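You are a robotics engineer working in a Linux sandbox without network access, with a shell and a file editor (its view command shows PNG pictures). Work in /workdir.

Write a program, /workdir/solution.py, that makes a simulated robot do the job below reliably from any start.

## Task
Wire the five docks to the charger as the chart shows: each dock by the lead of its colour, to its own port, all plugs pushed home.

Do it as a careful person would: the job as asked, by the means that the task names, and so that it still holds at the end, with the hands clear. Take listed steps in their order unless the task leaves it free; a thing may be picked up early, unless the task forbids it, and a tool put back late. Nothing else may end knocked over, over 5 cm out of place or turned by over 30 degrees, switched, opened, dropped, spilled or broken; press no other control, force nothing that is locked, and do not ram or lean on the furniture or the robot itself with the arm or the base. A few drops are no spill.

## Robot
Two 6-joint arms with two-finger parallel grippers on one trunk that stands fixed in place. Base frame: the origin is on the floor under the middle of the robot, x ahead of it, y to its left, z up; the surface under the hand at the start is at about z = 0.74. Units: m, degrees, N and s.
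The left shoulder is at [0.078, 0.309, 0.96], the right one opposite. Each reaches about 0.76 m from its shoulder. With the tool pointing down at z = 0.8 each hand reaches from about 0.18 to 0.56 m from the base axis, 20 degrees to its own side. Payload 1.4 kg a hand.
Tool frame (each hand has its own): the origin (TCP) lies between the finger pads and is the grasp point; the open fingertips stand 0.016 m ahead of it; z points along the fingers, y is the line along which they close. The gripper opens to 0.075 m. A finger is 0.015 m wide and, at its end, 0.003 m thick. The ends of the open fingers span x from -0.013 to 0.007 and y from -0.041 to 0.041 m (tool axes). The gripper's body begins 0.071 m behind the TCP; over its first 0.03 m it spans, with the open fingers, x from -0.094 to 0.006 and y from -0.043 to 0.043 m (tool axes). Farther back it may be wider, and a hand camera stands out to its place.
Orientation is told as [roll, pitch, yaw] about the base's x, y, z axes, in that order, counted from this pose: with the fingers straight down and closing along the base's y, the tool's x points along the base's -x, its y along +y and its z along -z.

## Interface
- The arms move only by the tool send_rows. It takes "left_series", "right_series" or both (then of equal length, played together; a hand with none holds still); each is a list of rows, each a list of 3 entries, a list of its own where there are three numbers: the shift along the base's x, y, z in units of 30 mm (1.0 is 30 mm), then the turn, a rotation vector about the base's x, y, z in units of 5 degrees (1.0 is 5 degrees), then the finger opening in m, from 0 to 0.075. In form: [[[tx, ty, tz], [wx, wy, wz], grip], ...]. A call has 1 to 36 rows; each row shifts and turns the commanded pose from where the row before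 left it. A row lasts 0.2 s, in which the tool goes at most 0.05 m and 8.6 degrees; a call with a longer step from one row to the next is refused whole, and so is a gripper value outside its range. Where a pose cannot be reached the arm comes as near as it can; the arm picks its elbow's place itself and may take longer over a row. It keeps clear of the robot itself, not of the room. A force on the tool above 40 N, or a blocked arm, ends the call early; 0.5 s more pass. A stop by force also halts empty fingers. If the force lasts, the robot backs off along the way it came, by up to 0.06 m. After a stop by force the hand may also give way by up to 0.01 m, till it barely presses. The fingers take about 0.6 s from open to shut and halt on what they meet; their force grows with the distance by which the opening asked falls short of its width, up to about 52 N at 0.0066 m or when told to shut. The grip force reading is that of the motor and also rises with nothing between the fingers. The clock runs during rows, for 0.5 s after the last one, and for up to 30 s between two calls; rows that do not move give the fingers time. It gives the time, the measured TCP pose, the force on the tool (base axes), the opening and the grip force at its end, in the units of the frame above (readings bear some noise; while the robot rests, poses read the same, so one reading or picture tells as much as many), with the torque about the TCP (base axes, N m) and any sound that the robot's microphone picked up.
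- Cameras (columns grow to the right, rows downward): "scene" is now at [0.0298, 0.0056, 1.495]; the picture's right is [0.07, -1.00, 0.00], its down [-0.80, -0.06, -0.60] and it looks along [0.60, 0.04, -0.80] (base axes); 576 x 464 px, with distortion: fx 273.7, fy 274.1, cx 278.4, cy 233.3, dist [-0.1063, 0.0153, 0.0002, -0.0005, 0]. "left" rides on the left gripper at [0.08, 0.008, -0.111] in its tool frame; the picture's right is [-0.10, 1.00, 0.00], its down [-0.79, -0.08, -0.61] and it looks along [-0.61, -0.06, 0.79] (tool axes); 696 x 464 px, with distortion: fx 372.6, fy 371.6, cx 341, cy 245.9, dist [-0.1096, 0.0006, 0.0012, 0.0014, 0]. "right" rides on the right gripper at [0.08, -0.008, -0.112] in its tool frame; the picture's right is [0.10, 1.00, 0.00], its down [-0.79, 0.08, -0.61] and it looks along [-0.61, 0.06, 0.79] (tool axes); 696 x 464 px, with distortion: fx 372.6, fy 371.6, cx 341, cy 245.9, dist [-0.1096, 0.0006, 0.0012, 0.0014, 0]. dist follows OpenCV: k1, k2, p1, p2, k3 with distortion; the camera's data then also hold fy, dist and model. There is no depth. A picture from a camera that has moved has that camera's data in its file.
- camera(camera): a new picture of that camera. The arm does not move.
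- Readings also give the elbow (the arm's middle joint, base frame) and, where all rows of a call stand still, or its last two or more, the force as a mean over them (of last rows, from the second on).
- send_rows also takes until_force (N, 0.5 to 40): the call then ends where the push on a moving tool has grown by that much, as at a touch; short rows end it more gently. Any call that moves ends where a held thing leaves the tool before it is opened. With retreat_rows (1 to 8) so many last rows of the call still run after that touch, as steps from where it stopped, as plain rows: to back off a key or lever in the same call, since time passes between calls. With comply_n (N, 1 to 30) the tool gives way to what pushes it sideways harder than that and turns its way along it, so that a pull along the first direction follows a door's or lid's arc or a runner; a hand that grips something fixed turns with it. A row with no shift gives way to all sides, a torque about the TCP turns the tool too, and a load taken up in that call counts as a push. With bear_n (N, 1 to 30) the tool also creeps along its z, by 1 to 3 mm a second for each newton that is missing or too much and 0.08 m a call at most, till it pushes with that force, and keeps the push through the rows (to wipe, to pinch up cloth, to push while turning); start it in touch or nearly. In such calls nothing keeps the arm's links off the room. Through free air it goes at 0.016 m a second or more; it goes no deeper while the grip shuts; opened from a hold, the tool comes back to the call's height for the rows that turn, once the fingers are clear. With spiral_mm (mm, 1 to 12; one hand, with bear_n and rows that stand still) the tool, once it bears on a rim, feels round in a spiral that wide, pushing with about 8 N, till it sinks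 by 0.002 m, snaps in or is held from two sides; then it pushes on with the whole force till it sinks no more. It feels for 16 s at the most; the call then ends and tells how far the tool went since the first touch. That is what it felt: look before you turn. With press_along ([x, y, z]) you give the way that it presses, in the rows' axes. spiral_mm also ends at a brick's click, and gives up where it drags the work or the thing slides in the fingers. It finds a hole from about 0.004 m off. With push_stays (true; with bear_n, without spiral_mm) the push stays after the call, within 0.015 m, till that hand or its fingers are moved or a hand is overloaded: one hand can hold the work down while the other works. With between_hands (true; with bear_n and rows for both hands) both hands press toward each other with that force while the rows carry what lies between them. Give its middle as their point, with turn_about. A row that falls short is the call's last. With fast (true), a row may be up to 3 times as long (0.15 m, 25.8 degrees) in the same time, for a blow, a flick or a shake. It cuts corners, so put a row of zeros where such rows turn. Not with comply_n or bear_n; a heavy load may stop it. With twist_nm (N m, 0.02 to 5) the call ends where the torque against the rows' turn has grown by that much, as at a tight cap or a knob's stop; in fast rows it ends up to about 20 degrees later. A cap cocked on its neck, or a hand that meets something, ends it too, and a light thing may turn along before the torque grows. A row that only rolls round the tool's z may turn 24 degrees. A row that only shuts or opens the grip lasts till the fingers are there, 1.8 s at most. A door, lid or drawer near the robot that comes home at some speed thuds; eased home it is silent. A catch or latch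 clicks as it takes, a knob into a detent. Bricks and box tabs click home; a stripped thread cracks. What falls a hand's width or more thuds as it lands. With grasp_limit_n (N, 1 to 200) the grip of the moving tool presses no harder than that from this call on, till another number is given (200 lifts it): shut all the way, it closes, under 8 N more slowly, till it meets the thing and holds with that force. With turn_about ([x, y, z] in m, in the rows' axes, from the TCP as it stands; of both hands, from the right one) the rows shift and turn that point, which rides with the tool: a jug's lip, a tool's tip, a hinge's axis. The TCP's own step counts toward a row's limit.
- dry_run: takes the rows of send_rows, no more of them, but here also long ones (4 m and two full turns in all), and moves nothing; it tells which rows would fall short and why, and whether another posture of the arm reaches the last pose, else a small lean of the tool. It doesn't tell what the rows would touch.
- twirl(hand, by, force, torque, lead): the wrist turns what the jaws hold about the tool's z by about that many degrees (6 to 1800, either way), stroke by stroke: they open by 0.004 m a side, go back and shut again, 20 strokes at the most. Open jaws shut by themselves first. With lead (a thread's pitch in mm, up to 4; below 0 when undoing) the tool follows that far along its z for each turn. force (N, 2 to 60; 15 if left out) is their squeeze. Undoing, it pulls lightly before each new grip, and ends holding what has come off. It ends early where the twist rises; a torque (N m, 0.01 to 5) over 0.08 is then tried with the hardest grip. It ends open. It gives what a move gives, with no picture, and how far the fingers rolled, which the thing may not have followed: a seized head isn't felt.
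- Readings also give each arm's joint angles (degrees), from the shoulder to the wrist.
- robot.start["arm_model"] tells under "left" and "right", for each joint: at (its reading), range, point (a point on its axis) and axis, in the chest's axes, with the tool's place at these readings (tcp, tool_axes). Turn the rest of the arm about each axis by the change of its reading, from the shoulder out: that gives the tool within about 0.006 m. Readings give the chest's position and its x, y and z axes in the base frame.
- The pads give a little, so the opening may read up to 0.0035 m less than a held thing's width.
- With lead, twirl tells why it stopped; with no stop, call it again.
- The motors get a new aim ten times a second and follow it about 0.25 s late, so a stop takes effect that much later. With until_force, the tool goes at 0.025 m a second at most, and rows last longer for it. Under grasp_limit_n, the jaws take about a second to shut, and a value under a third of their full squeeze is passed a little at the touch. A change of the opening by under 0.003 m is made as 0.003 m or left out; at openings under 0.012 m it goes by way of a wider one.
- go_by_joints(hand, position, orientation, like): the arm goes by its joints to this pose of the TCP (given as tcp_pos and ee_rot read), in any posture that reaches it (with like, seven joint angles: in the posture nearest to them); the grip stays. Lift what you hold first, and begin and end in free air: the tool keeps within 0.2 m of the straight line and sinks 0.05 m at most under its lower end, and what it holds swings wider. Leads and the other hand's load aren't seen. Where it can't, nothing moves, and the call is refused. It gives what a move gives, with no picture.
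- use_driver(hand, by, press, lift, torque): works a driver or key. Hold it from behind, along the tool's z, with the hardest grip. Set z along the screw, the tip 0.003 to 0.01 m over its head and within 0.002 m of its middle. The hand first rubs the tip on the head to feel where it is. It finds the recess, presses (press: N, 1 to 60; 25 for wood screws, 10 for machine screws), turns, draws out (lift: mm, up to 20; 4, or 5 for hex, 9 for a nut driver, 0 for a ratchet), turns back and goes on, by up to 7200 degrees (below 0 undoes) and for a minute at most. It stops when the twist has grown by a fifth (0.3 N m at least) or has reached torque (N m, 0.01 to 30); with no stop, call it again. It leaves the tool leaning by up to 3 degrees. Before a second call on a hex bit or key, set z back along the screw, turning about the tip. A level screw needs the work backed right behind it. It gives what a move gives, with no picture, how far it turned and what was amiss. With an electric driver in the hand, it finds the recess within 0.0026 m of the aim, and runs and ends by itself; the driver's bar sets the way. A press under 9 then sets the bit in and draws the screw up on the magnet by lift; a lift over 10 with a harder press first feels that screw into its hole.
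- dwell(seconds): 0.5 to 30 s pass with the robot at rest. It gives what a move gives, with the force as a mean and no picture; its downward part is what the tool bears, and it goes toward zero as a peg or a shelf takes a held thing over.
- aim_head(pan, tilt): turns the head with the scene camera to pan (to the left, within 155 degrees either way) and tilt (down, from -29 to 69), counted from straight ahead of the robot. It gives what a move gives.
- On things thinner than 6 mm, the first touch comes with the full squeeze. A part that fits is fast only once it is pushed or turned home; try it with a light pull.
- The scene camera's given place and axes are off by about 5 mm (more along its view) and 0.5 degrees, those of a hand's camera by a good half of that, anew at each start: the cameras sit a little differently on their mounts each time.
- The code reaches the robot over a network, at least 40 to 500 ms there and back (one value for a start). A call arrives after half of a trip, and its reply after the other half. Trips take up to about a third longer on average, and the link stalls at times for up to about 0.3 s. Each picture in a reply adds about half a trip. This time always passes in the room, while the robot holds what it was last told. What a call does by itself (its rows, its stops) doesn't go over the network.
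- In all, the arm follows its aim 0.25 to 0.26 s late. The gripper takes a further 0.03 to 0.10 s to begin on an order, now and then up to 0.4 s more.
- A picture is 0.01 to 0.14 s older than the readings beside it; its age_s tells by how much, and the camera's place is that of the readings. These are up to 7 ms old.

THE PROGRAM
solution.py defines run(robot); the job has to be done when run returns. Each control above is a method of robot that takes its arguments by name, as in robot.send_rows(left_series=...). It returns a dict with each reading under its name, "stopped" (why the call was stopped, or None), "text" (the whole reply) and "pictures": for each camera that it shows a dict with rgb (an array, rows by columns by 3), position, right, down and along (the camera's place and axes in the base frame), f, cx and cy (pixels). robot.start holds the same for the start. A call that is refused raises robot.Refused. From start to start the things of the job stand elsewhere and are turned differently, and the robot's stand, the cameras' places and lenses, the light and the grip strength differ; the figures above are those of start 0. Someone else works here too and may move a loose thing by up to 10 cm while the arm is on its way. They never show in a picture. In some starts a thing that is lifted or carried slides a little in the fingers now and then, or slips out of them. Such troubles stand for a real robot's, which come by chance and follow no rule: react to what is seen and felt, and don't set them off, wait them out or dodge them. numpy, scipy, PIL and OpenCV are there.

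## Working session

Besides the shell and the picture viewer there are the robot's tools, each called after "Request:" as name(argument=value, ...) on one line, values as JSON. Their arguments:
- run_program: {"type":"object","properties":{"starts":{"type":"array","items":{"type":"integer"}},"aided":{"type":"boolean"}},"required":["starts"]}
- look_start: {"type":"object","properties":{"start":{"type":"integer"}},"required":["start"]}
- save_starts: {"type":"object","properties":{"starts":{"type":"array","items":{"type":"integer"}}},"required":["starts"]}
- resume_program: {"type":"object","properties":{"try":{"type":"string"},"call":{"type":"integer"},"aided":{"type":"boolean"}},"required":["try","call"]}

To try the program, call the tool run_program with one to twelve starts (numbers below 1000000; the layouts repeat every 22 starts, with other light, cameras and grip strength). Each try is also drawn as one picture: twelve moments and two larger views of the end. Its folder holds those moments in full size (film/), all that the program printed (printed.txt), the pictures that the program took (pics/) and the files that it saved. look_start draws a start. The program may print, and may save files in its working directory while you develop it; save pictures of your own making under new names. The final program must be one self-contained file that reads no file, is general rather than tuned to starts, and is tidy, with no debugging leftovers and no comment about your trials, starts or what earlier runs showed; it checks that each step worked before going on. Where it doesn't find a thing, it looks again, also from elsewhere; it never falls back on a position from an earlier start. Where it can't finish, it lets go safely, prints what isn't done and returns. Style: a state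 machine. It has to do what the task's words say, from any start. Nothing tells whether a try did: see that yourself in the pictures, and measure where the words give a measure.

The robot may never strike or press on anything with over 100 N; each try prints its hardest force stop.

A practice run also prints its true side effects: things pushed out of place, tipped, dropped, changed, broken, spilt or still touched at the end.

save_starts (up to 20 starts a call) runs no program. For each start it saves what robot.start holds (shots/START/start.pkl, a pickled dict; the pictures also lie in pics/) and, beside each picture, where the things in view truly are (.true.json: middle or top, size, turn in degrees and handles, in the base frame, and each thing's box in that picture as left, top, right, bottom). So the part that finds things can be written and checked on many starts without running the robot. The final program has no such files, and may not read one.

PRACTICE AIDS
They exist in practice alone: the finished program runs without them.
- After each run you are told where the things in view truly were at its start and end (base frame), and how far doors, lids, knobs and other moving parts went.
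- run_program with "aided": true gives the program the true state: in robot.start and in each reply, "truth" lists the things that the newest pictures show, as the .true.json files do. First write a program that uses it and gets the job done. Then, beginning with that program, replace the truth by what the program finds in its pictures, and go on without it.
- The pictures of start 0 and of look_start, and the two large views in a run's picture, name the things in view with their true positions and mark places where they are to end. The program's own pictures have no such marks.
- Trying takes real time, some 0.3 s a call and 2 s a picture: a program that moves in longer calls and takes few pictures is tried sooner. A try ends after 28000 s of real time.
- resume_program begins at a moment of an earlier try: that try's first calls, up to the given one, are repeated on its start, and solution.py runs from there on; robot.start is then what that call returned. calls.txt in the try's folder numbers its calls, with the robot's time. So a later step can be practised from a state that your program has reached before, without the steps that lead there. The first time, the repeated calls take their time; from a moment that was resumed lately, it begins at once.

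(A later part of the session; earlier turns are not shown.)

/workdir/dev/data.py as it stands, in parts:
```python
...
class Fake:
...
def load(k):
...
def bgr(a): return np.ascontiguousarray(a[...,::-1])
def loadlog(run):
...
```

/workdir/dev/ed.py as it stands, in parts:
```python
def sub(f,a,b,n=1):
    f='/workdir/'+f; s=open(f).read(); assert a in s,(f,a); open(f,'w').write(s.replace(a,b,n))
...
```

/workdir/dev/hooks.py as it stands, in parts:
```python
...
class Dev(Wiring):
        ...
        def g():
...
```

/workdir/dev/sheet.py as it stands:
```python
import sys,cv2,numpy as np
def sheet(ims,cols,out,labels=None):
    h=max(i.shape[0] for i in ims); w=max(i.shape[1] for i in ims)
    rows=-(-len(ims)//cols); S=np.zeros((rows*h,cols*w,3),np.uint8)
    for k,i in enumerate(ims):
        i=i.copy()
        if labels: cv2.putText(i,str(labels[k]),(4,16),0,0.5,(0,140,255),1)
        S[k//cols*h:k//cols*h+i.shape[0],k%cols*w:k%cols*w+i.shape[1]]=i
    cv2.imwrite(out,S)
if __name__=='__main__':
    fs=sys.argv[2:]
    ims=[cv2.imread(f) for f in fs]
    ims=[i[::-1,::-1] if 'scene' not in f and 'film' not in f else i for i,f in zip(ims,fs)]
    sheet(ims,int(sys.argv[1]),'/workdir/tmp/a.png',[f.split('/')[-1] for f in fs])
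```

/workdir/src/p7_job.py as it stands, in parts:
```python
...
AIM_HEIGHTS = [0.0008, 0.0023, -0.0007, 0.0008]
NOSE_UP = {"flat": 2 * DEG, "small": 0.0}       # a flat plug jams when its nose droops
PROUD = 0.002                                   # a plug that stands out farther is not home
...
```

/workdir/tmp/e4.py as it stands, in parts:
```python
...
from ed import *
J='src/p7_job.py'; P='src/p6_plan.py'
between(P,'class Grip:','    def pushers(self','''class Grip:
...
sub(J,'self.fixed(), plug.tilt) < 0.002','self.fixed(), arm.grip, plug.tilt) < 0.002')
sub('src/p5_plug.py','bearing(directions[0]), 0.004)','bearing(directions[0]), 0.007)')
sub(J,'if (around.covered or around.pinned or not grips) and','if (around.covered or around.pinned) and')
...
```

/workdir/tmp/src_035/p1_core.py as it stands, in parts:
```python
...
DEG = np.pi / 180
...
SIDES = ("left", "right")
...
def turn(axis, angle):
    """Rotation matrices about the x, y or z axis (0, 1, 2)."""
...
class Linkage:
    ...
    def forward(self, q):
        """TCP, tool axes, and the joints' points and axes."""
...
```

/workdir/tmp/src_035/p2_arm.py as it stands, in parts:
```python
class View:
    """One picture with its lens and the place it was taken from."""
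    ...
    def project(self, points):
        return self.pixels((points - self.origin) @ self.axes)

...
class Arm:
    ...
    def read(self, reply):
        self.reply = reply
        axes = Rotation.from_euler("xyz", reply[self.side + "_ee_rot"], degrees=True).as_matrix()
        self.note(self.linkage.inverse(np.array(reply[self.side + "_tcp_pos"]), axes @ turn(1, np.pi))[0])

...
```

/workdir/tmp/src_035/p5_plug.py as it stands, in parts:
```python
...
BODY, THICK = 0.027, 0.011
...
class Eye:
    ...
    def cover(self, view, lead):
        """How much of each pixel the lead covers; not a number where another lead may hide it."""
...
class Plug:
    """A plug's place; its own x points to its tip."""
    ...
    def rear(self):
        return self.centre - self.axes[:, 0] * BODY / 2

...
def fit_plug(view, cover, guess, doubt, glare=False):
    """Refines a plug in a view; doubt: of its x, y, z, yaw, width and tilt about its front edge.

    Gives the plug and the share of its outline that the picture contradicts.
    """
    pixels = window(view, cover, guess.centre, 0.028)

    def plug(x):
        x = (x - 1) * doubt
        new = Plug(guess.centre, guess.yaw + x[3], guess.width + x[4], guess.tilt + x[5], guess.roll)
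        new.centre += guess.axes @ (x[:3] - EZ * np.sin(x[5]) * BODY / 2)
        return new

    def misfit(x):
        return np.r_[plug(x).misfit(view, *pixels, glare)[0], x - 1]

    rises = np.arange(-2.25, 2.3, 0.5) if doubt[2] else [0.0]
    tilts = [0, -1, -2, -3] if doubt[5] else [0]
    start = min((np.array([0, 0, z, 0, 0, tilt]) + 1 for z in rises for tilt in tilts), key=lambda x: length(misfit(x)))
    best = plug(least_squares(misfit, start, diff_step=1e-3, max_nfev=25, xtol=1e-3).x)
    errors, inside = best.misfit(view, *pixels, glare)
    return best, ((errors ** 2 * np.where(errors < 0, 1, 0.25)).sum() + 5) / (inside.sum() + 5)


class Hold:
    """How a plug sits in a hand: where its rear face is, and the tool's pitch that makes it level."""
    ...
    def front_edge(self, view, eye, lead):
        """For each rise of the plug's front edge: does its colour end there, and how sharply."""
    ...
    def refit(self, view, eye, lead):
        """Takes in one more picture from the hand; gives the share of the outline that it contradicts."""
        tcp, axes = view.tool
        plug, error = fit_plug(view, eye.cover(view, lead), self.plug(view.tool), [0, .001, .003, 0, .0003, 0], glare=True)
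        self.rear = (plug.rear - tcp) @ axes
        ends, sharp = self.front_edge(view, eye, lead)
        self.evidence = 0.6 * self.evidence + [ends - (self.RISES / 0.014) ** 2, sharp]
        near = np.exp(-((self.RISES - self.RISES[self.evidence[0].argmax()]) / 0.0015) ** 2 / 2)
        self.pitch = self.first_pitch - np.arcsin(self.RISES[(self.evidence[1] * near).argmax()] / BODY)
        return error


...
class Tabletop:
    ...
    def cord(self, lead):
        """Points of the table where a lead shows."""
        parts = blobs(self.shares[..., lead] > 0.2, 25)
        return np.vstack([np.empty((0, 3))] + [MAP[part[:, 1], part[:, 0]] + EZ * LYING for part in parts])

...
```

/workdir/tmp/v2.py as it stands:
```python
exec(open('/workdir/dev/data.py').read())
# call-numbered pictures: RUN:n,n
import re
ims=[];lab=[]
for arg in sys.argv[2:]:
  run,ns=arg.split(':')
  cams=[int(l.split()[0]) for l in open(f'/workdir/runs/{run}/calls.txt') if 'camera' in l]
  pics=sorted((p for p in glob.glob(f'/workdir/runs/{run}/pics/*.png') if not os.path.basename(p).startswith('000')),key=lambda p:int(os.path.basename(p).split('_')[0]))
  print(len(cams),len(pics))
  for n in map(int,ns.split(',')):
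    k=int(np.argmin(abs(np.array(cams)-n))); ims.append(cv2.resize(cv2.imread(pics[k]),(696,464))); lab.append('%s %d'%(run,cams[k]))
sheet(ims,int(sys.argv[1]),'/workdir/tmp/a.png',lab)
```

```bash
cd /workdir && cat > tmp/w5.py <<'E'
exec(open('/workdir/dev/data.py').read())
SEQ=pickle.load(open('/workdir/tmp/seq.pkl','rb'))
C,S=float(sys.argv[1]),float(sys.argv[2])
_m=Plug.misfit
def misfit(self,view,pixels,cover,glare=False):
    e,l=_m(self,view,pixels,cover,glare)
    return (e/np.hypot(1,e.clip(0)/C) if glare else e),l
Plug.misfit=misfit
def refit(self, view, eye, lead):
        tcp, axes = view.tool
        plug, error = fit_plug(view, eye.cover(view, lead), self.plug(view.tool), [0, .001, .003, 0, .0003, 0], glare=True)
        self.rear = (plug.rear - tcp) @ axes
        ends, sharp = self.front_edge(view, eye, lead)
        last=np.sin(self.first_pitch-self.pitch)*BODY
        self.evidence = 0.6 * self.evidence + [ends - ((self.RISES-last) / (S if self.evidence.any() else 0.014)) ** 2, sharp]
        near = np.exp(-((self.RISES - self.RISES[self.evidence[0].argmax()]) / 0.0015) ** 2 / 2)
        self.pitch = self.first_pitch - np.arcsin(self.RISES[(self.evidence[1] * near).argmax()] / BODY)
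        return error
Hold.refit=refit
R=[]
for s in SEQ:
    h=Hold(s[0]['guess'],s[0]['view'].tool)
    for k,r in enumerate(s):
        v=r['view']; err=h.refit(v,r['eye'],r['lead']); p=h.plug(v.tool)
        R.append((r['run'],r['n'],r['kind'],k,p.tilt/DEG,r['truth']['tilt']-90,err,h.pitch/DEG,h.rear[0]*1e3))
for kind in('flat','small'):
    e=np.array([r[4]-r[5] for r in R if r[2]==kind])
    print(C,S,kind,len(e),'median %.2f'%np.median(e),'pct',np.percentile(e,[2,10,25,75,90,98]).round(1),'err',np.percentile([r[6] for r in R if r[2]==kind],[50,90,99]).round(2))
print([(r[0][2:],r[1],r[3],round(r[4]-r[5]),round(r[7])) for r in R if abs(r[4]-r[5])>4])
E
(python3 tmp/w5.py 0.4 0.005 > tmp/o1 &  python3 tmp/w5.py 0.6 0.004 > tmp/o2; wait); cat tmp/o1 tmp/o2
```

```text
0.4 0.005 flat 368 median 0.15 pct [-2.2 -1.  -0.3  0.7  1.6  2.9] err [0.02 0.03 0.04]
0.4 0.005 small 243 median -1.58 pct [-3.  -2.6 -2.2 -1.  -0.4  0.6] err [0.03 0.04 0.06]
[('6_start13', 267, 0, -6, 33), ('6_start17', 475, 2, 6, 53), ('6_start17', 478, 3, 6, 53), ('6_start17', 481, 4, 6, 53), ('6_start17', 484, 5, 5, 53), ('6_start17', 487, 6, 6, 53), ('6_start17', 490, 7, 5, 53), ('6_start17', 493, 8, 5, 54)]
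0.6 0.004 flat 368 median 0.33 pct [-1.9 -0.7 -0.1  0.9  1.8  3.4] err [0.03 0.04 0.06]
0.6 0.004 small 243 median -1.40 pct [-2.8 -2.4 -2.  -0.7 -0.2  0.7] err [0.04 0.05 0.08]
[('6_start13', 267, 0, -6, 33), ('6_start17', 475, 2, 6, 53), ('6_start17', 478, 3, 6, 53), ('6_start17', 481, 4, 6, 53), ('6_start17', 484, 5, 5, 53), ('6_start17', 487, 6, 6, 53), ('6_start17', 490, 7, 5, 53), ('6_start17', 493, 8, 6, 53)]
```

```bash
cd /workdir && cat > tmp/e.py <<'E'
exec(open('/workdir/dev/ed.py').read())
f='src/p5_plug.py'
sub(f,'''        return np.r_[plug(x).misfit(view, *pixels, glare)[0], x - 1]
''','''        errors = plug(x).misfit(view, *pixels, glare)[0]
        return np.r_[errors / np.hypot(1, glare * errors.clip(0) / 0.4), x - 1]
''')
sub(f,'''    Gives the plug and the share of its outline that the picture contradicts.
''','''    Glare goes with a view from behind, where colour outside the outline is mostly the cord.
    Gives the plug and the share of its outline that the picture contradicts.
''')
sub(f,'''        self.evidence = 0.6 * self.evidence + [ends - (self.RISES / 0.014) ** 2, sharp]
''','''        jump = (self.RISES - np.sin(self.first_pitch - self.pitch) * BODY) / (0.005 if self.evidence.any() else 0.014)
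        self.evidence = 0.6 * self.evidence + [ends - jump ** 2, sharp]
''')
sub('src/p7_job.py','''NOSE_UP = {"flat": 2 * DEG, "small": 0.0}       # a flat plug jams when its nose droops''','''NOSE_UP = {"flat": DEG, "small": -DEG}          # a flat plug jams when its nose droops''')
E
python3 tmp/e.py; cat > tmp/w6.py <<'E'
exec(open('/workdir/dev/data.py').read())
LOW=pickle.load(open('/workdir/tmp/low.pkl','rb'))
for r in LOW:
    v=r['view']; pitch=np.arccos(-v.tool[1][2,2])/DEG
    if pitch<30 or r['guess'].centre[2]>0.76: continue
    cover=r['eye'].cover(v,r['lead']); g=r['guess']
    plug,error=fit_plug(v,cover,g,[.0003,.005,.002,3*DEG,.001,0],glare=True)
    tilted,less=fit_plug(v,cover,g,[.0003,.005,.002,3*DEG,.001,8*DEG])
    # front edge
    rises=Hold.RISES
    across = np.linspace(-0.27, 0.27, 13)[:, None] * plug.width
    h=Hold(plug,v.tool); h.plug=lambda tool,pitch=None: plug
    ends,sharp=h.front_edge(v,r['eye'],r['lead'])
    sc=ends-(rises/0.014)**2
    near=np.exp(-((rises-rises[sc.argmax()])/0.0015)**2/2); t=np.arcsin(rises[(sharp*near).argmax()]/BODY)/DEG
    tt=r['truth']['tilt']-90
    print(r['run'][2:],r['n'],r['kind'],'true',tt,'edge %.1f'%t,'sc %.2f'%sc.max(),'rise %.1f'%((plug.centre[2]-g.centre[2])*1e3),'tilted %.0f'%(tilted.tilt/DEG),'rear %.1f'%((tilted.rear[2]-g.rear[2])*1e3),'e %.2f %.2f'%(error,less),'roll',r['truth'].get('roll'))
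E
python3 tmp/w6.py > tmp/o1; awk '($5<-2||$5>2||$7<-3.5||$7>3.5)' tmp/o1; wc -l tmp/o1; awk '$5==0{print $3,$7}' tmp/o1 | sort -k1,1 -k2,2g | awk '{printf "%s%s ",substr($1,1,1),$2}'
```

```text
5_start0 321 flat true -4 edge 0.0 sc -0.00 rise 4.8 tilted -4 rear 3.6 e 0.06 0.13 roll None
5_start2 76 small true -4 edge -3.4 sc 0.99 rise 3.5 tilted 1 rear 1.5 e 0.05 0.06 roll None
5_start2 199 flat true -3 edge -3.4 sc 0.99 rise 3.4 tilted -1 rear 2.1 e 0.03 0.04 roll None
5_start2 353 small true 0 edge 25.0 sc 0.36 rise 3.8 tilted 3 rear 2.0 e 0.05 0.05 roll None
5_start4 313 flat true -7 edge -7.2 sc 0.95 rise 4.7 tilted -5 rear 3.6 e 0.04 0.06 roll None
5_start4 538 flat true -6 edge -4.7 sc -0.00 rise 4.6 tilted 0 rear 1.6 e 0.04 0.14 roll None
5_start5 107 small true -3 edge -3.0 sc 0.99 rise 3.4 tilted 1 rear 1.4 e 0.05 0.05 roll None
5_start5 199 flat true -3 edge -3.4 sc 0.99 rise 1.8 tilted -2 rear 0.9 e 0.02 0.03 roll None
5_start5 368 flat true -7 edge -6.4 sc 0.96 rise 3.4 tilted -6 rear 1.9 e 0.04 0.13 roll None
5_start5 657 small true -3 edge -2.5 sc -0.00 rise 3.5 tilted -0 rear 2.0 e 0.03 0.05 roll None
5_start6 126 small true -4 edge -3.0 sc 0.99 rise 2.7 tilted 0 rear 1.3 e 0.04 0.04 roll None
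5_start7 123 small true -5 edge -5.5 sc 0.98 rise 4.6 tilted -2 rear 2.9 e 0.06 0.06 roll None
6_start10 179 flat true -3 edge -3.0 sc 0.99 rise 0.8 tilted -3 rear 0.4 e 0.01 0.01 roll None
6_start12 194 flat true -3 edge -0.8 sc 1.00 rise 4.1 tilted -10 rear 7.6 e 0.02 0.07 roll None
6_start12 330 small true -21 edge -0.4 sc -0.00 rise -2.0 tilted -20 rear 9.0 e 4.84 0.14 roll None
6_start13 264 flat true 17 edge -1.3 sc -0.00 rise 2.1 tilted 1 rear 0.6 e 0.03 0.11 roll None
6_start17 86 small true -5 edge -4.7 sc 0.98 rise 3.1 tilted 7 rear 2.6 e 0.05 0.03 roll None
6_start17 399 flat true -7 edge -6.4 sc 0.96 rise 3.5 tilted -4 rear 2.4 e 0.06 0.07 roll None
6_start17 467 flat true -11 edge -8.9 sc 0.92 rise 6.5 tilted 1 rear 1.7 e 0.06 0.14 roll None
6_start18 116 small true -9 edge -7.2 sc 0.95 rise 6.6 tilted 2 rear 2.6 e 0.08 0.12 roll None
6_start18 149 small true -7 edge -6.0 sc 0.97 rise 3.9 tilted -11 rear 2.8 e 0.04 0.13 roll None
6_start18 230 flat true -3 edge -3.8 sc 0.99 rise 2.1 tilted -2 rear 1.4 e 0.02 0.02 roll None
6_start9 84 small true 0 edge 19.5 sc 0.58 rise 1.5 tilted 2 rear 1.5 e 0.02 0.01 roll None
6_start9 208 flat true -3 edge -3.0 sc 0.99 rise 1.8 tilted -2 rear 1.0 e 0.02 0.02 roll None
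185 tmp/o1
f-2.5 f-2.5 f-2.1 f-2.1 f-1.7 f-1.7 f-1.7 f-1.7 f-1.7 f-1.7 f-1.7 f-1.7 f-1.7 f-1.3 f-1.3 f-1.3 f-1.3 f-1.3 f-1.3 f-1.3 f-1.3 f-1.3 f-1.3 f-1.3 f-1.3 f-1.3 f-0.8 f-0.8 f-0.8 f-0.8 f-0.8 f-0.8 f-0.8 f-0.8 f-0.8 f-0.8 f-0.8 f-0.8 f-0.4 f-0.4 f-0.4 f-0.4 f-0.4 f-0.4 f-0.4 f-0.4 f-0.4 f-0.4 f-0.4 f-0.4 f-0.4 f-0.4 f-0.4 f0.0 f0.0 f0.0 f0.0 f0.0 f0.0 f0.4 f0.4 f0.8 f1.3 f1.3 f1.3 f1.7 f3.0 s-1.3 s-1.3 s-1.3 s-1.3 s-1.3 s-1.3 s-1.3 s-1.3 s-1.3 s-0.8 s-0.8 s-0.8 s-0.8 s-0.8 s-0.8 s-0.8 s-0.8 s-0.8 s-0.8 s-0.8 s-0.8 s-0.8 s-0.8 s-0.8 s-0.8 s-0.8 s-0.8 s-0.8 s-0.4 s-0.4 s-0.4 s-0.4 s-0.4 s-0.4 s-0.4 s-0.4 s-0.4 s-0.4 s-0.4 s-0.4 s-0.4 s-0.4 s-0.4 s0.0 s0.0 s0.0 s0.0 s0.0 s0.0 s0.4 s0.4 s0.4 s0.4 s0.4 s0.8 s0.8 s0.8 s0.8 s1.7 s1.7 s19.5 s25.0 
```

```bash
cd /workdir && awk '$5==0{print $11}' tmp/o1 | sort -g | awk '{a[NR]=$1}END{print a[int(NR*.05)],a[int(NR*.25)],a[int(NR*.5)],a[int(NR*.75)],a[int(NR*.95)]}'; for s in 11 13 14 18; do python3 dev/brief.py 036_start$s | grep -E '^B[fs]' | cut -c1-420; echo; done
```

```text
0.3 1.2 1.9 2.4 3.6
Bf #163 at [0.413 0.32] yaw 93 w 15.5 grip left 0 stage [0.39 0.54] 75 tow low 0.01 0.016
Bs #258 at [0.421 0.06] yaw -81 w 12.2 grip left 43 low 0.03 0.012 align#268 [-0.7 -3.3] [1.9 3.7] [0.7 -0.3] push *snap
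Bf #284 at [0.396 0.55] yaw 41 w 12.3 grip left 43 !! SETBACK the fingers closed to 0.01 m on Bf low 0.02 0.01 recover#291
Bf #295 at [0.398 0.55] yaw 38 w 12.1 grip left 0 stage [0.39 0.57] 75 low 0.02 0.01
Bf #307 at [0.394 0.557] yaw 47 w 12.8 grip left 43 !! SETBACK the fingers closed to 0.01 m on Bf low 0.02 0.01 recover#314
Bf #318 at [0.393 0.559] yaw 43 w 12.3 grip left 0 stage [0.435 0.6] 60 land [2.4 2 2.1] fixed low 0.02 0.01
Bf #331 at [0.43 0.597] yaw 30 w 16.6 grip left 43 !! SETBACK the fingers closed to 0.0188 m on Bf low 0.08 0.0188 recover#338
Bf #342 at [0.428 0.597] yaw 29 w 17.3 grip left 15 stage [0.495 0.6] 30 low 0.03 0.0156
Bf #354 at [0.492 0.602] yaw 6 w 16.4 grip left 43 land [1.2 1.1 -0.5] fixed low 0.02 0.016 align#366 [-0.2 2.5] [1.2 0.3] [0.4 0.3] push *snap

Bf #161 at [0.374 0.275] yaw 86 w 15.5 grip left 0 stage [0.345 0.54] 75 tow low 0.01 0.0159
Bs #235 at [0.343 0.056] yaw -86 w 12.2 grip left 43 low 0.04 0.012 align#245 [0.3 -0.2] push *snap
Bf #255 at [0.357 0.543] yaw 41 w 16.0 grip left 43 land [2.2 4.7 2.8] fixed low 0.11 0.0157 align#267 [1.9 3.4] [0.8 1.3] !! SETBACK Bf sits askew in the hand recover#273 inspect#279 Bf 0.93 inf OUT Bf 0.91 inf OUT
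Bf #285 at [0.349 0.545] yaw 30 w 11.8 grip left 0 stage [0.345 0.57] 75 low 0.01 0.0101
Bf #297 at [0.345 0.557] yaw 33 w 12.3 grip left 43 !! SETBACK the fingers closed to 0.0101 m on Bf low 0.08 0.0101 recover#304
Bf #308 at [0.348 0.557] yaw 30 w 11.7 grip left 0 stage [0.39 0.6] 45 low 0.01 0.01
Bf #320 at [0.388 0.595] yaw 27 w 11.8 grip left 43 !! SETBACK the fingers closed to 0.0102 m on Bf low 0.06 0.0102 recover#327
Bf #331 at [0.388 0.595] yaw 26 w 11.4 grip left 0 stage [0.435 0.57] 30 low 0.01 0.0101
Bf #343 at [0.426 0.565] yaw 4 w 11.0 grip left 43 !! SETBACK the fingers closed to 0.0102 m on Bf low 0.02 0.0102 recover#350
Bf #354 at [0.426 0.567] yaw 5 w 11.0 grip left 15 stage [0.48 0.6] 30 low 0.02 0.0101
Bf #366 at [0.468 0.609] yaw 3 w 16.5 grip left 43 low 0.03 0.0159 align#377 [4.2 1.5] [0.2 0.7] push *snap

Bf #133 at [0.438 0.2] yaw 91 w 15.4 grip left 0 stage [0.39 0.48] 75 tow STOP r23 l the arm was blocked (forearm on something outside) !! SETBACK the left arm stopped: r23 l the arm was blocked (forearm on something outside) low 0.01 0.0292 recover#141
Bf #144 at [0.438 0.2] yaw 91 w 15.4 grip left 0 stage [0.39 0.48] 75 tow land [2.5 0.3 0.6] fixed low 0.01 0.0161
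Bs #260 at [0.343 -0.002] yaw -90 w 12.8 FLANKED grip left 0 stage [0.36 0] -75 !! SETBACK something is in the fingers' way at Bs low 0.01 0.0251 recover#267
Bs #270 at [0.344 -0.001] yaw -91 w 13.1 FLANKED grip left 0 stage [0.36 0] -75 !! SETBACK something is in the fingers' way at Bs low 0.01 0.0251 recover#277
Bs #280 at [0.344 -0.001] yaw -91 w 12.9 FLANKED tug#282 piece [0.345 0.067] left 0 to [0.375 0.15] !! SETBACK something is in the fingers' way at Bs recover#287
Bs #290 at [0.344 -0.001] yaw -91 w 13.1 FLANKED grip left 0 stage [0.36 0] -75 !! SETBACK something is in the fingers' way at Bs low 0.01 0.0251 recover#297
Bs #300 at [0.344 -0.001] yaw -91 w 12.9 FLANKED grip left 0 stage [0.36 0] -75 !! SETBACK something is in the fingers' way at Bs low 0.01 0.0251 recover#307
Bs #310 at [0.344 -0.001] yaw -90 w 12.8 FLANKED tug#312 piece [0.346 0.044] left 0 to [0.375 0.12] !! SETBACK something is in the fingers' way at Bs recover#317
Bs #320 at [0.344 -0.001] yaw -91 w 13.0 FLANKED grip left 0 stage [0.36 0] -75 !! SETBACK something is in the fingers' way at Bs low 0.01 0.0251 recover#327
Bs #330 at [0.344 -0.001] yaw -91 w 13.1 FLANKED grip left 0 stage [0.36 0] -75 !! SETBACK something is in the fingers' way at Bs low 0.01 0.025 recover#337
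Bs #340 at [0.344 -0.001] yaw -91 w 13.0 FLANKED tug#342 piece [0.346 0.088] left 0 to [0.375 0.18] !! SETBACK something is in the fingers' way at Bs recover#347
Bs #350 at [0.344 -0.001] yaw -91 w 12.9 FLANKED grip left 0 stage [0.36 0] -75 !! SETBACK something is in the fingers' way at Bs low 0.01 0.0251 recover#357
Bs #360 at [0.344 -0.001] yaw -91 w 13.0 FLANKED grip left 0 stage [0.36 0] -75 !! SETBACK something is in the fingers' way at Bs low 0.01 0.0251 recover#367
Bs #370 at [0.344 -0.001] yaw -91 w 13.0 FLANKED tug#372 piece [0.355 0.111] left 0 to [0.375 0.18] land [-2.1 2.9 4.8] fixed !! SETBACK the fingers closed to 0.0 m on the cord of Bs recover#378
Bs #382 at [0.345 -0.005] yaw -98 w 12.9 FLANKED grip left 0 stage [0.36 0] -75 !! SETBACK something is in the fingers' way at Bs low 0.01 0.0252 recover#389
Bs #392 at [0.345 -0.005] yaw -98 w 13.1 FLANKED grip left 0 stage [0.36 0] -75 !! SETBACK something is in the fingers' way at Bs low 0.01 0.0251 recover#399
Bs #402 at [0.345 -0.005] yaw -98 w 13.0 FLANKED tug#404 piece [0.368 0.127] left 0 to [0.375 0.21]
Bs #416 at [0.375 0.061] yaw -91 w 12.2 grip left 43 low 0.04 0.012 align#426 [0.6 -0.3] push *snap
Bf #436 at [0.409 0.495] yaw 42 w 12.4 grip left 43 land [3.2 0.3 0.2] fixed !! SETBACK the fingers closed to 0.0102 m on Bf low 0.10 0.0102 recover#444
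Bf #448 at [0.412 0.496] yaw 39 w 12.3 grip left 0 stage [0.42 0.51] 60 low 0.01 0.0101
Bf #460 at [0.422 0.498] yaw 33 w 12.4 grip left 43 !! SETBACK the fingers closed to 0.0102 m on Bf low 0.08 0.0102 recover#467
Bf #471 at [0.422 0.5] yaw 29 w 12.0 grip left 0 stage [0.465 0.54] 45 low 0.01 0.0101
Bf #483 at [0.466 0.535] yaw 24 w 13.3 grip left 43 !! SETBACK the fingers closed to 0.0101 m on Bf low 0.17 0.0101 recover#490
Bf #494 at [0.464 0.534] yaw 16 w 11.4 grip left 15 stage [0.525 0.54] 15 low 0.02 0.0102
Bf #506 at [0.517 0.543] yaw -2 w 16.6 grip left 43 low 0.07 0.0161 align#517 [-2.3 6] [3.9 -6.2] [-1.2 3.7] [-1.4 1.8] [0.2 0.4] push *snap

Bf #181 at [0.425 0.355] yaw 90 w 15.5 grip left 0 stage [0.39 0.63] 75 tow low 0.01 0.016
Bs #319 at [0.413 0.159] yaw -89 w 12.3 FLANKED grip left 0 stage [0.42 0.15] -75 !! SETBACK something is in the fingers' way at Bs low 0.01 0.0251 recover#326
Bs #329 at [0.413 0.159] yaw -89 w 12.3 FLANKED grip left 0 stage [0.42 0.15] -75 !! SETBACK something is in the fingers' way at Bs low 0.01 0.0251 recover#336
Bs #339 at [0.414 0.159] yaw -89 w 12.3 FLANKED tug#341 piece [0.411 0.227] left 0 to [0.39 0.3]
Bs #353 at [0.385 0.229] yaw -94 w 12.3 ttilt -2 FLANKED grip left 0 stage [0.39 0.24] -60 low 0.01 0.012
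Bs #365 at [0.399 0.216] yaw -89 w 12.1 grip left 43 low 0.02 0.012 align#375 [0.6 0.3] push *snap
Bf #385 at [0.402 0.64] yaw 43 w 12.4 grip left 43 !! SETBACK the fingers closed to 0.0102 m on Bf low 0.08 0.0102 recover#392
Bf #396 at [0.4 0.642] yaw 40 w 12.3 grip left 15 stage [0.39 0.66] 75 low 0.02 0.0101
Bf #408 at [0.395 0.658] yaw 50 w 13.7 grip left 43 !! SETBACK the fingers closed to 0.0102 m on Bf low 0.04 0.0102 recover#415
Bf #419 at [0.394 0.659] yaw 47 w 13.5 grip left 15 stage [0.435 0.69] 60 low 0.02 0.0099
Bf #431 at [0.443 0.681] yaw 44 w 15.1 grip left 43 !! SETBACK the fingers closed to 0.0102 m on Bf low 0.03 0.0102 recover#438
Bf #442 at [0.44 0.685] yaw 42 w 14.5 grip left 28 stage [0.495 0.69] 30 low 0.02 0.0099
Bf #454 at [0.496 0.687] yaw 29 w 14.9 grip left 43 !! SETBACK the fingers closed to 0.0102 m on Bf low 0.04 0.0102 recover#461
Bf #465 at [0.495 0.677] yaw 21 w 16.0 grip left 28 stage [0.51 0.63] 15 low 0.01 0.016
Bf #477 at [0.507 0.63] yaw 9 w 16.0 grip left 43 low 0.02 0.0161 align#488 [0.1 0.3] push *snap
```

```bash
cd /workdir && grep -h -B3 "fingers' way" runs/036_start{10,14,17,18}/say.txt runs/035_start*/say.txt | grep -E "land|grip|piece" | paste - - | cut -c1-150; python3 tmp/v2.py 2 036_start14:260,265,138,133 036_start18:319,324
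```

```text
    grip right 0   stage [ 0.435 -0.06 ] 75 	    land [-0.5 -0.5  6.7] 
    grip right 0   stage [ 0.435 -0.06 ] 75 	    land [0.1 1.  6.8] 
    grip left 0   stage [0.36 0.  ] -75 	    land [ 0.  -0.1  9.3] 
    grip left 0   stage [0.36 0.  ] -75 	    land [-0.1  1.3  9.2] 
    piece [0.345 0.067] left 0 to [0.375 0.15 ]	    land [-1.9  2.7  4.6] 
    grip left 0   stage [0.36 0.  ] -75 	    land [ 1.5 -1.6  9.1] 
    grip left 0   stage [0.36 0.  ] -75 	    land [ 0.5 -0.5  9.2] 
    piece [0.346 0.044] left 0 to [0.375 0.12 ]	    land [-0.6  1.7  5. ] 
    grip left 0   stage [0.36 0.  ] -75 	    land [-0.8  1.3  9.1] 
    grip left 0   stage [0.36 0.  ] -75 	    land [0.7 0.3 9.3] 
    piece [0.346 0.088] left 0 to [0.375 0.18 ]	    land [0.1 0.7 4.7] 
    grip left 0   stage [0.36 0.  ] -75 	    land [-1.2  1.7  9. ] 
    grip left 0   stage [0.36 0.  ] -75 	    land [-0.4  1.5  9.1] 
    grip left 0   stage [0.36 0.  ] -75 	    land [-1.4  1.4  9. ] 
    grip left 0   stage [0.36 0.  ] -75 	    land [ 0.2 -1.7  9. ] 
    grip left 0   stage [0.315 0.09 ] -75 	    land [-0.8  1.3  7.9] 
    grip left 0   stage [0.315 0.09 ] -75 	    land [-1.4  1.7  7.8] 
    grip left 0   stage [0.42 0.15] -75 	    land [-0.5  1.1  7.2] 
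    grip left 0   stage [0.42 0.15] -75 	    land [-0.4  0.2  6.9] 
    grip left 0   stage [0.435 0.06 ] -60 	    land [-0.2  0.6  8.6] 
    grip left 0   stage [0.435 0.06 ] -60 	    land [-0.1  0.   8.3] 
    grip left 0   stage [0.39 0.15] 30 	    land [1.  1.3 8.6] 
    grip left 0   stage [0.39 0.15] 30 	    land [-2.   1.1  8.7] 
    grip left 0   stage [0.435 0.09 ] 30 	    land [-1.6 -0.4  6.8] 
    grip left 0   stage [0.435 0.09 ] 30 	    land [-1.8  0.2  6.3] 
176 176
149 149
```

View /workdir/tmp/a.png

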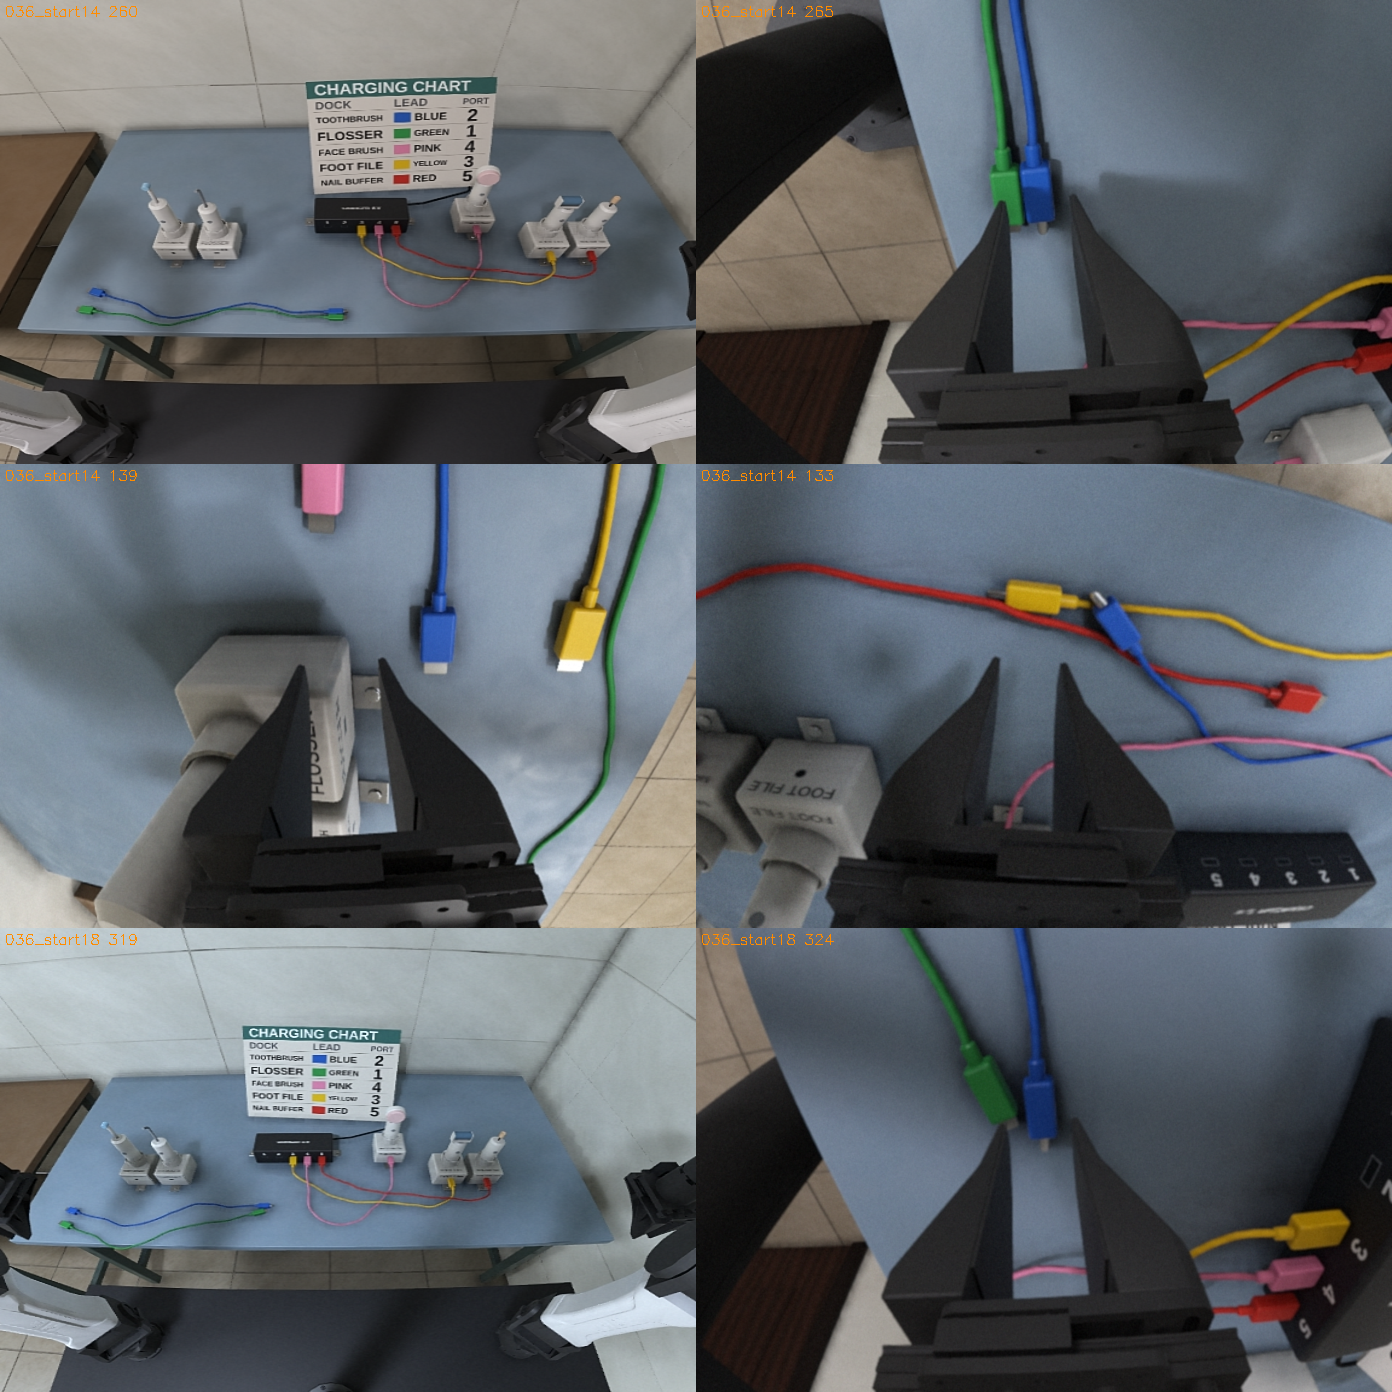

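```bash
cd /workdir && sed -n '133,146p' runs/036_start14/calls.txt; grep -A16 "locate #133" runs/036_start14/say.txt; cat > tmp/w7.py <<'E'
exec(open('/workdir/dev/data.py').read())
D=loadlog('036_start14')
for r in D['log']:
    if 130<r['n']<156 and r['what'] in('top','low'):
        v=r['view']; a=v.arm
        tcp,axes,pts,h=a.linkage.forward(v.q)
        print(r['n'],r['what'],'q',(v.q/DEG).round(0),'tool',v.tool[0],Rotation.from_matrix(v.tool[1]@turn(1,np.pi)).as_euler('xyz',degrees=True).round(0)); print(pts.round(3)[2:5].tolist())
print(a.linkage.links,a.linkage.tool,a.linkage.base,a.linkage.limits/DEG)
import json
for t in json.load(open('/workdir/shots/14/pics/000_scene.true.json')):
    if 'cordless' in t['name']: print(t)
E
python3 tmp/w7.py
```

```text
133 287.2 s camera
134 291.6 s send_rows
135 295.9 s send_rows
136 296.0 s camera
137 301.6 s send_rows
138 303.7 s send_rows
139 303.8 s camera
140 307.4 s send_rows
141 313.1 s send_rows
142 314.0 s go_by_joints
143 318.9 s send_rows
144 319.0 s camera
145 324.1 s send_rows
146 324.2 s camera
-- locate #133 t=287 Bf
    at [0.438 0.2  ] yaw 91 w 15.4 |err [-0.  0.  0.] yaw 0 ttilt 0
-- plan #136 t=296 Bf
    grip left 0   stage [0.39 0.48] 75 tow
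-- grasp #136 t=296 Bf
STOP stopped in row 23 (left hand): the arm was blocked (forearm on something outside); the commanded pose is now the measured one
    land [ 58.  -14.   35.6] 
!! SETBACK the left arm stopped: stopped in row 23 (left hand): the arm was blocked (forearm on something outside); the commanded pose is now the measured one
    low 0.01 at [0.434 0.201] yaw 91 w 16.1 |err [1. 4. 0.] yaw 0 ttilt 0 width 0.0292
-- recover #141 t=313 Bf
-- choose #142 t=314 Bf
-- locate #144 t=319 Bf
    at [0.438 0.2  ] yaw 91 w 15.4 |err [-0.  0.  0.] yaw 0 ttilt 0
-- plan #146 t=324 Bf
    grip left 0   stage [0.39 0.48] 75 tow
-- grasp #146 t=324 Bf
    land [2.5 0.3 0.6] fixed
133 top q [-0. 25. 98. 53. 88.  1.] tool [ 0.3722 -0.297   0.8182] [ 0. -0.  0.]
[[0.193, -0.3, 1.199], [0.403, -0.3, 1.06], [0.408, -0.3, 0.986]]
136 top q [-18.  18. 109.  28.  84. -15.] tool [0.408  0.196  0.8226] [  0. -25.  -0.]
[[0.158, 0.269, 1.211], [0.349, 0.208, 1.057], [0.378, 0.199, 0.99]]
141 low q [ -8.  34.  88.  49.  92. -98.] tool [0.4733 0.1932 0.8109] [-8.  1. 91.]
[[0.225, 0.277, 1.18], [0.436, 0.247, 1.046], [0.448, 0.245, 0.973]]
146 top q [-17.  19. 109.  29.  85. -14.] tool [0.4027 0.1991 0.8189] [  1. -23.  -1.]
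[[0.16, 0.269, 1.21], [0.35, 0.21, 1.055], [0.378, 0.201, 0.987]]
153 low q [ -8.  36.  91.  52.  92. -97.] tool [0.4311 0.1999 0.7807] [ 1. -0. 91.]
[[0.235, 0.276, 1.173], [0.432, 0.25, 1.019], [0.432, 0.25, 0.945]]
[0.264  0.2522 0.074 ] [ 0.044  -0.      0.1664] [0.06 0.3  0.96] [[-172.9983  148.0017]
 [ -88.0049  117.9951]
 [ -11.7499  161.2501]
 [ -74.2498  101.7502]
 [   1.9991  177.9991]
 [-117.9935  118.0065]]Traceback (most recent call last):
  File "/workdir/tmp/w7.py", line 11, in <module>
    if 'cordless' in t['name']: print(t)
                     ~^^^^^^^^
TypeError: string indices must be integers, not 'str'
```

```bash
cd /workdir && python3 - <<'E'
import json
d=json.load(open('/workdir/shots/14/pics/000_scene.true.json'))
print(d.keys() if isinstance(d,dict) else '')
import glob
seen={}
for f in glob.glob('/workdir/shots/*/pics/000_*.true.json'):
    d=json.load(open(f))
    for t in d.get('things',d.get('truth',[])) if isinstance(d,dict) else d:
        if 'cordless' in t['name']: seen[t['name']]=t
for t in seen.values(): print(t)
E
ls runs/036_start14/film
```

```text
dict_keys(['time_s', 'things'])
{'name': 'cordless flosser', 'centre': [0.483, 0.29, 0.881], 'size': [0.035, 0.036, 0.165], 'yaw': -90.0, 'tilt': 0, 'foot_top_z': [0.798, 0.963], 'box': [543, 232, 669, 372]}
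{'name': 'cordless foot file', 'centre': [0.533, -0.44, 0.86], 'size': [0.044, 0.035, 0.124], 'yaw': -90.0, 'tilt': 0, 'foot_top_z': [0.798, 0.922], 'box': [-61, 335, 13, 430]}
{'name': 'cordless toothbrush', 'centre': [0.533, 0.38, 0.883], 'size': [0.035, 0.035, 0.17], 'yaw': -90.0, 'tilt': 0, 'foot_top_z': [0.798, 0.968], 'box': [285, 330, 324, 431]}
{'name': 'cordless face brush', 'centre': [0.513, -0.25, 0.865], 'size': [0.046, 0.035, 0.135], 'yaw': -90.0, 'tilt': 0, 'foot_top_z': [0.798, 0.933], 'box': [-48, 294, 47, 408]}
{'name': 'cordless nail buffer', 'centre': [0.533, -0.33, 0.861], 'size': [0.035, 0.035, 0.127], 'yaw': -90.0, 'tilt': 0, 'foot_top_z': [0.798, 0.925], 'box': [-61, 347, -37, 393]}
00_0s.png
01_75s.png
02_118s.png
03_227s.png
04_419s.png
05_542s.png
06_697s.png
07_800s.png
08_958s.png
09_1224s.png
10_1306s.png
11_1406s.png
```

View /workdir/runs/036_start14/film.png

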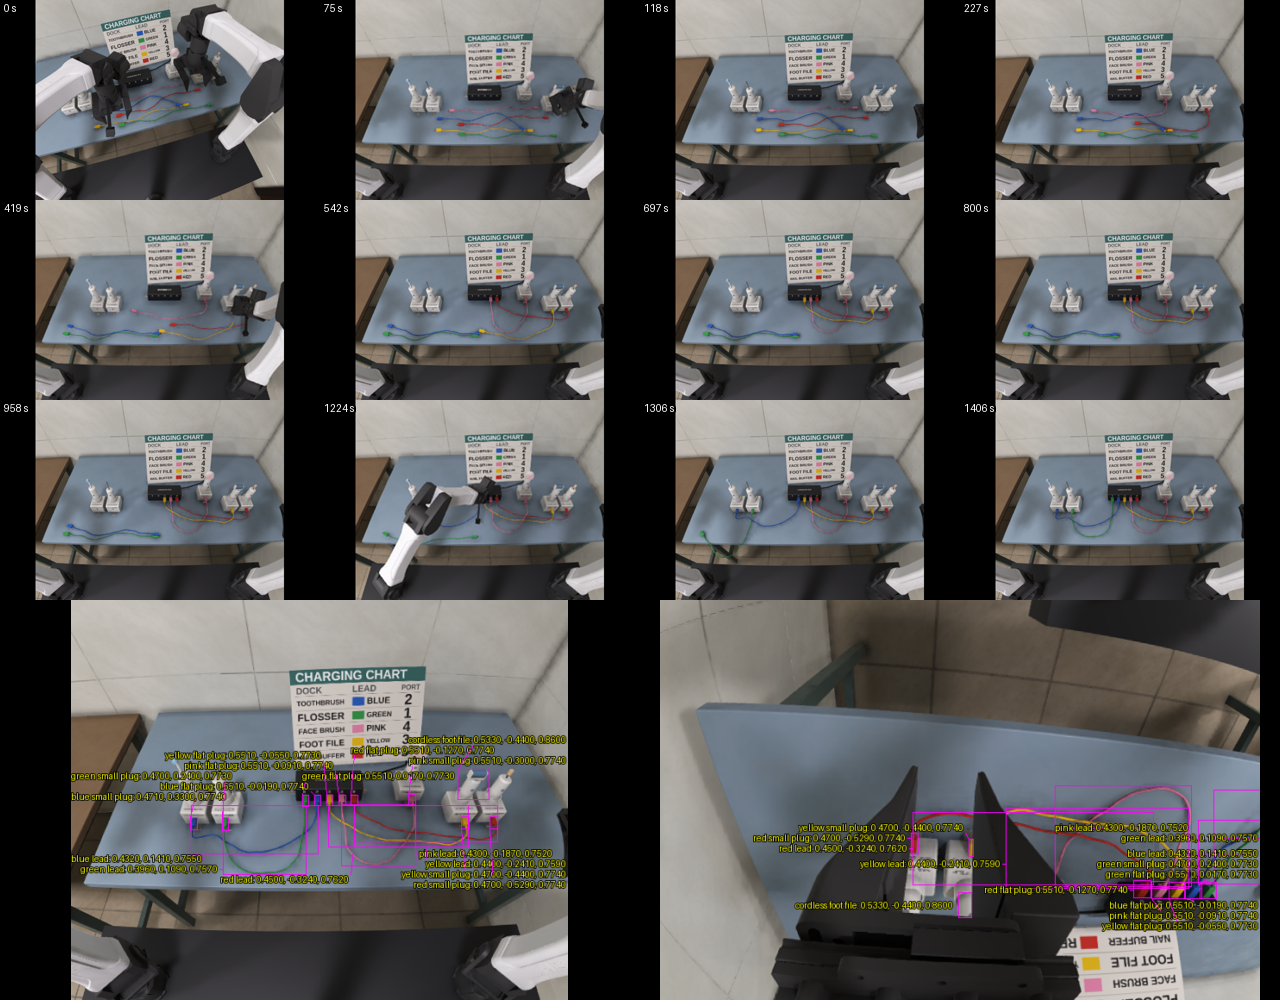

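```bash
cd /workdir && cat > tmp/w8.py <<'E'
exec(open('/workdir/dev/data.py').read())
ims=[]
for k in (14,3,7,11):
    S=pickle.load(open(f'/workdir/shots/{k}/start.pkl','rb')); v=View(S['pictures']['scene'])
    im=cv2.resize(bgr(v.rgb),None,fx=2,fy=2,interpolation=cv2.INTER_CUBIC)
    for s in SIDES:
        a=Arm(Fake(S),s); tcp,axes,pts,h=a.linkage.forward(a.q)
        def P(p): return tuple((v.project(p)*2).round().astype(int).tolist())
        for p,q in zip(pts[2:4],pts[3:5]): cv2.line(im,P(p),P(q),(0,255,0),1)
        w=pts[4]; 
        print(h[4].round(2))
        for d,c in((.04,(0,0,255)),(.08,(0,0,255)),(-.04,(255,0,0)),(-.08,(255,0,0))): cv2.circle(im,P(w+h[4]*d),3,c,-1)
        cv2.line(im,P(w),P(tcp),(0,255,255),1)
    ims.append(cv2.convertScaleAbs(im[:620,150:1050],alpha=1.6))
cv2.imwrite('/workdir/tmp/a.png',np.vstack([np.hstack(ims[:2]),np.hstack(ims[2:])]))
E
python3 tmp/w8.py
```

```text
[-0.71  0.7  -0.01]
[-0.99 -0.14 -0.  ]
[-0.96  0.3   0.  ]
[-0.74 -0.67 -0.  ]
[-0.96  0.28 -0.  ]
[-0.73 -0.68 -0.  ]
[-0.88 -0.47  0.  ]
[-0.91 -0.41 -0.  ]
```

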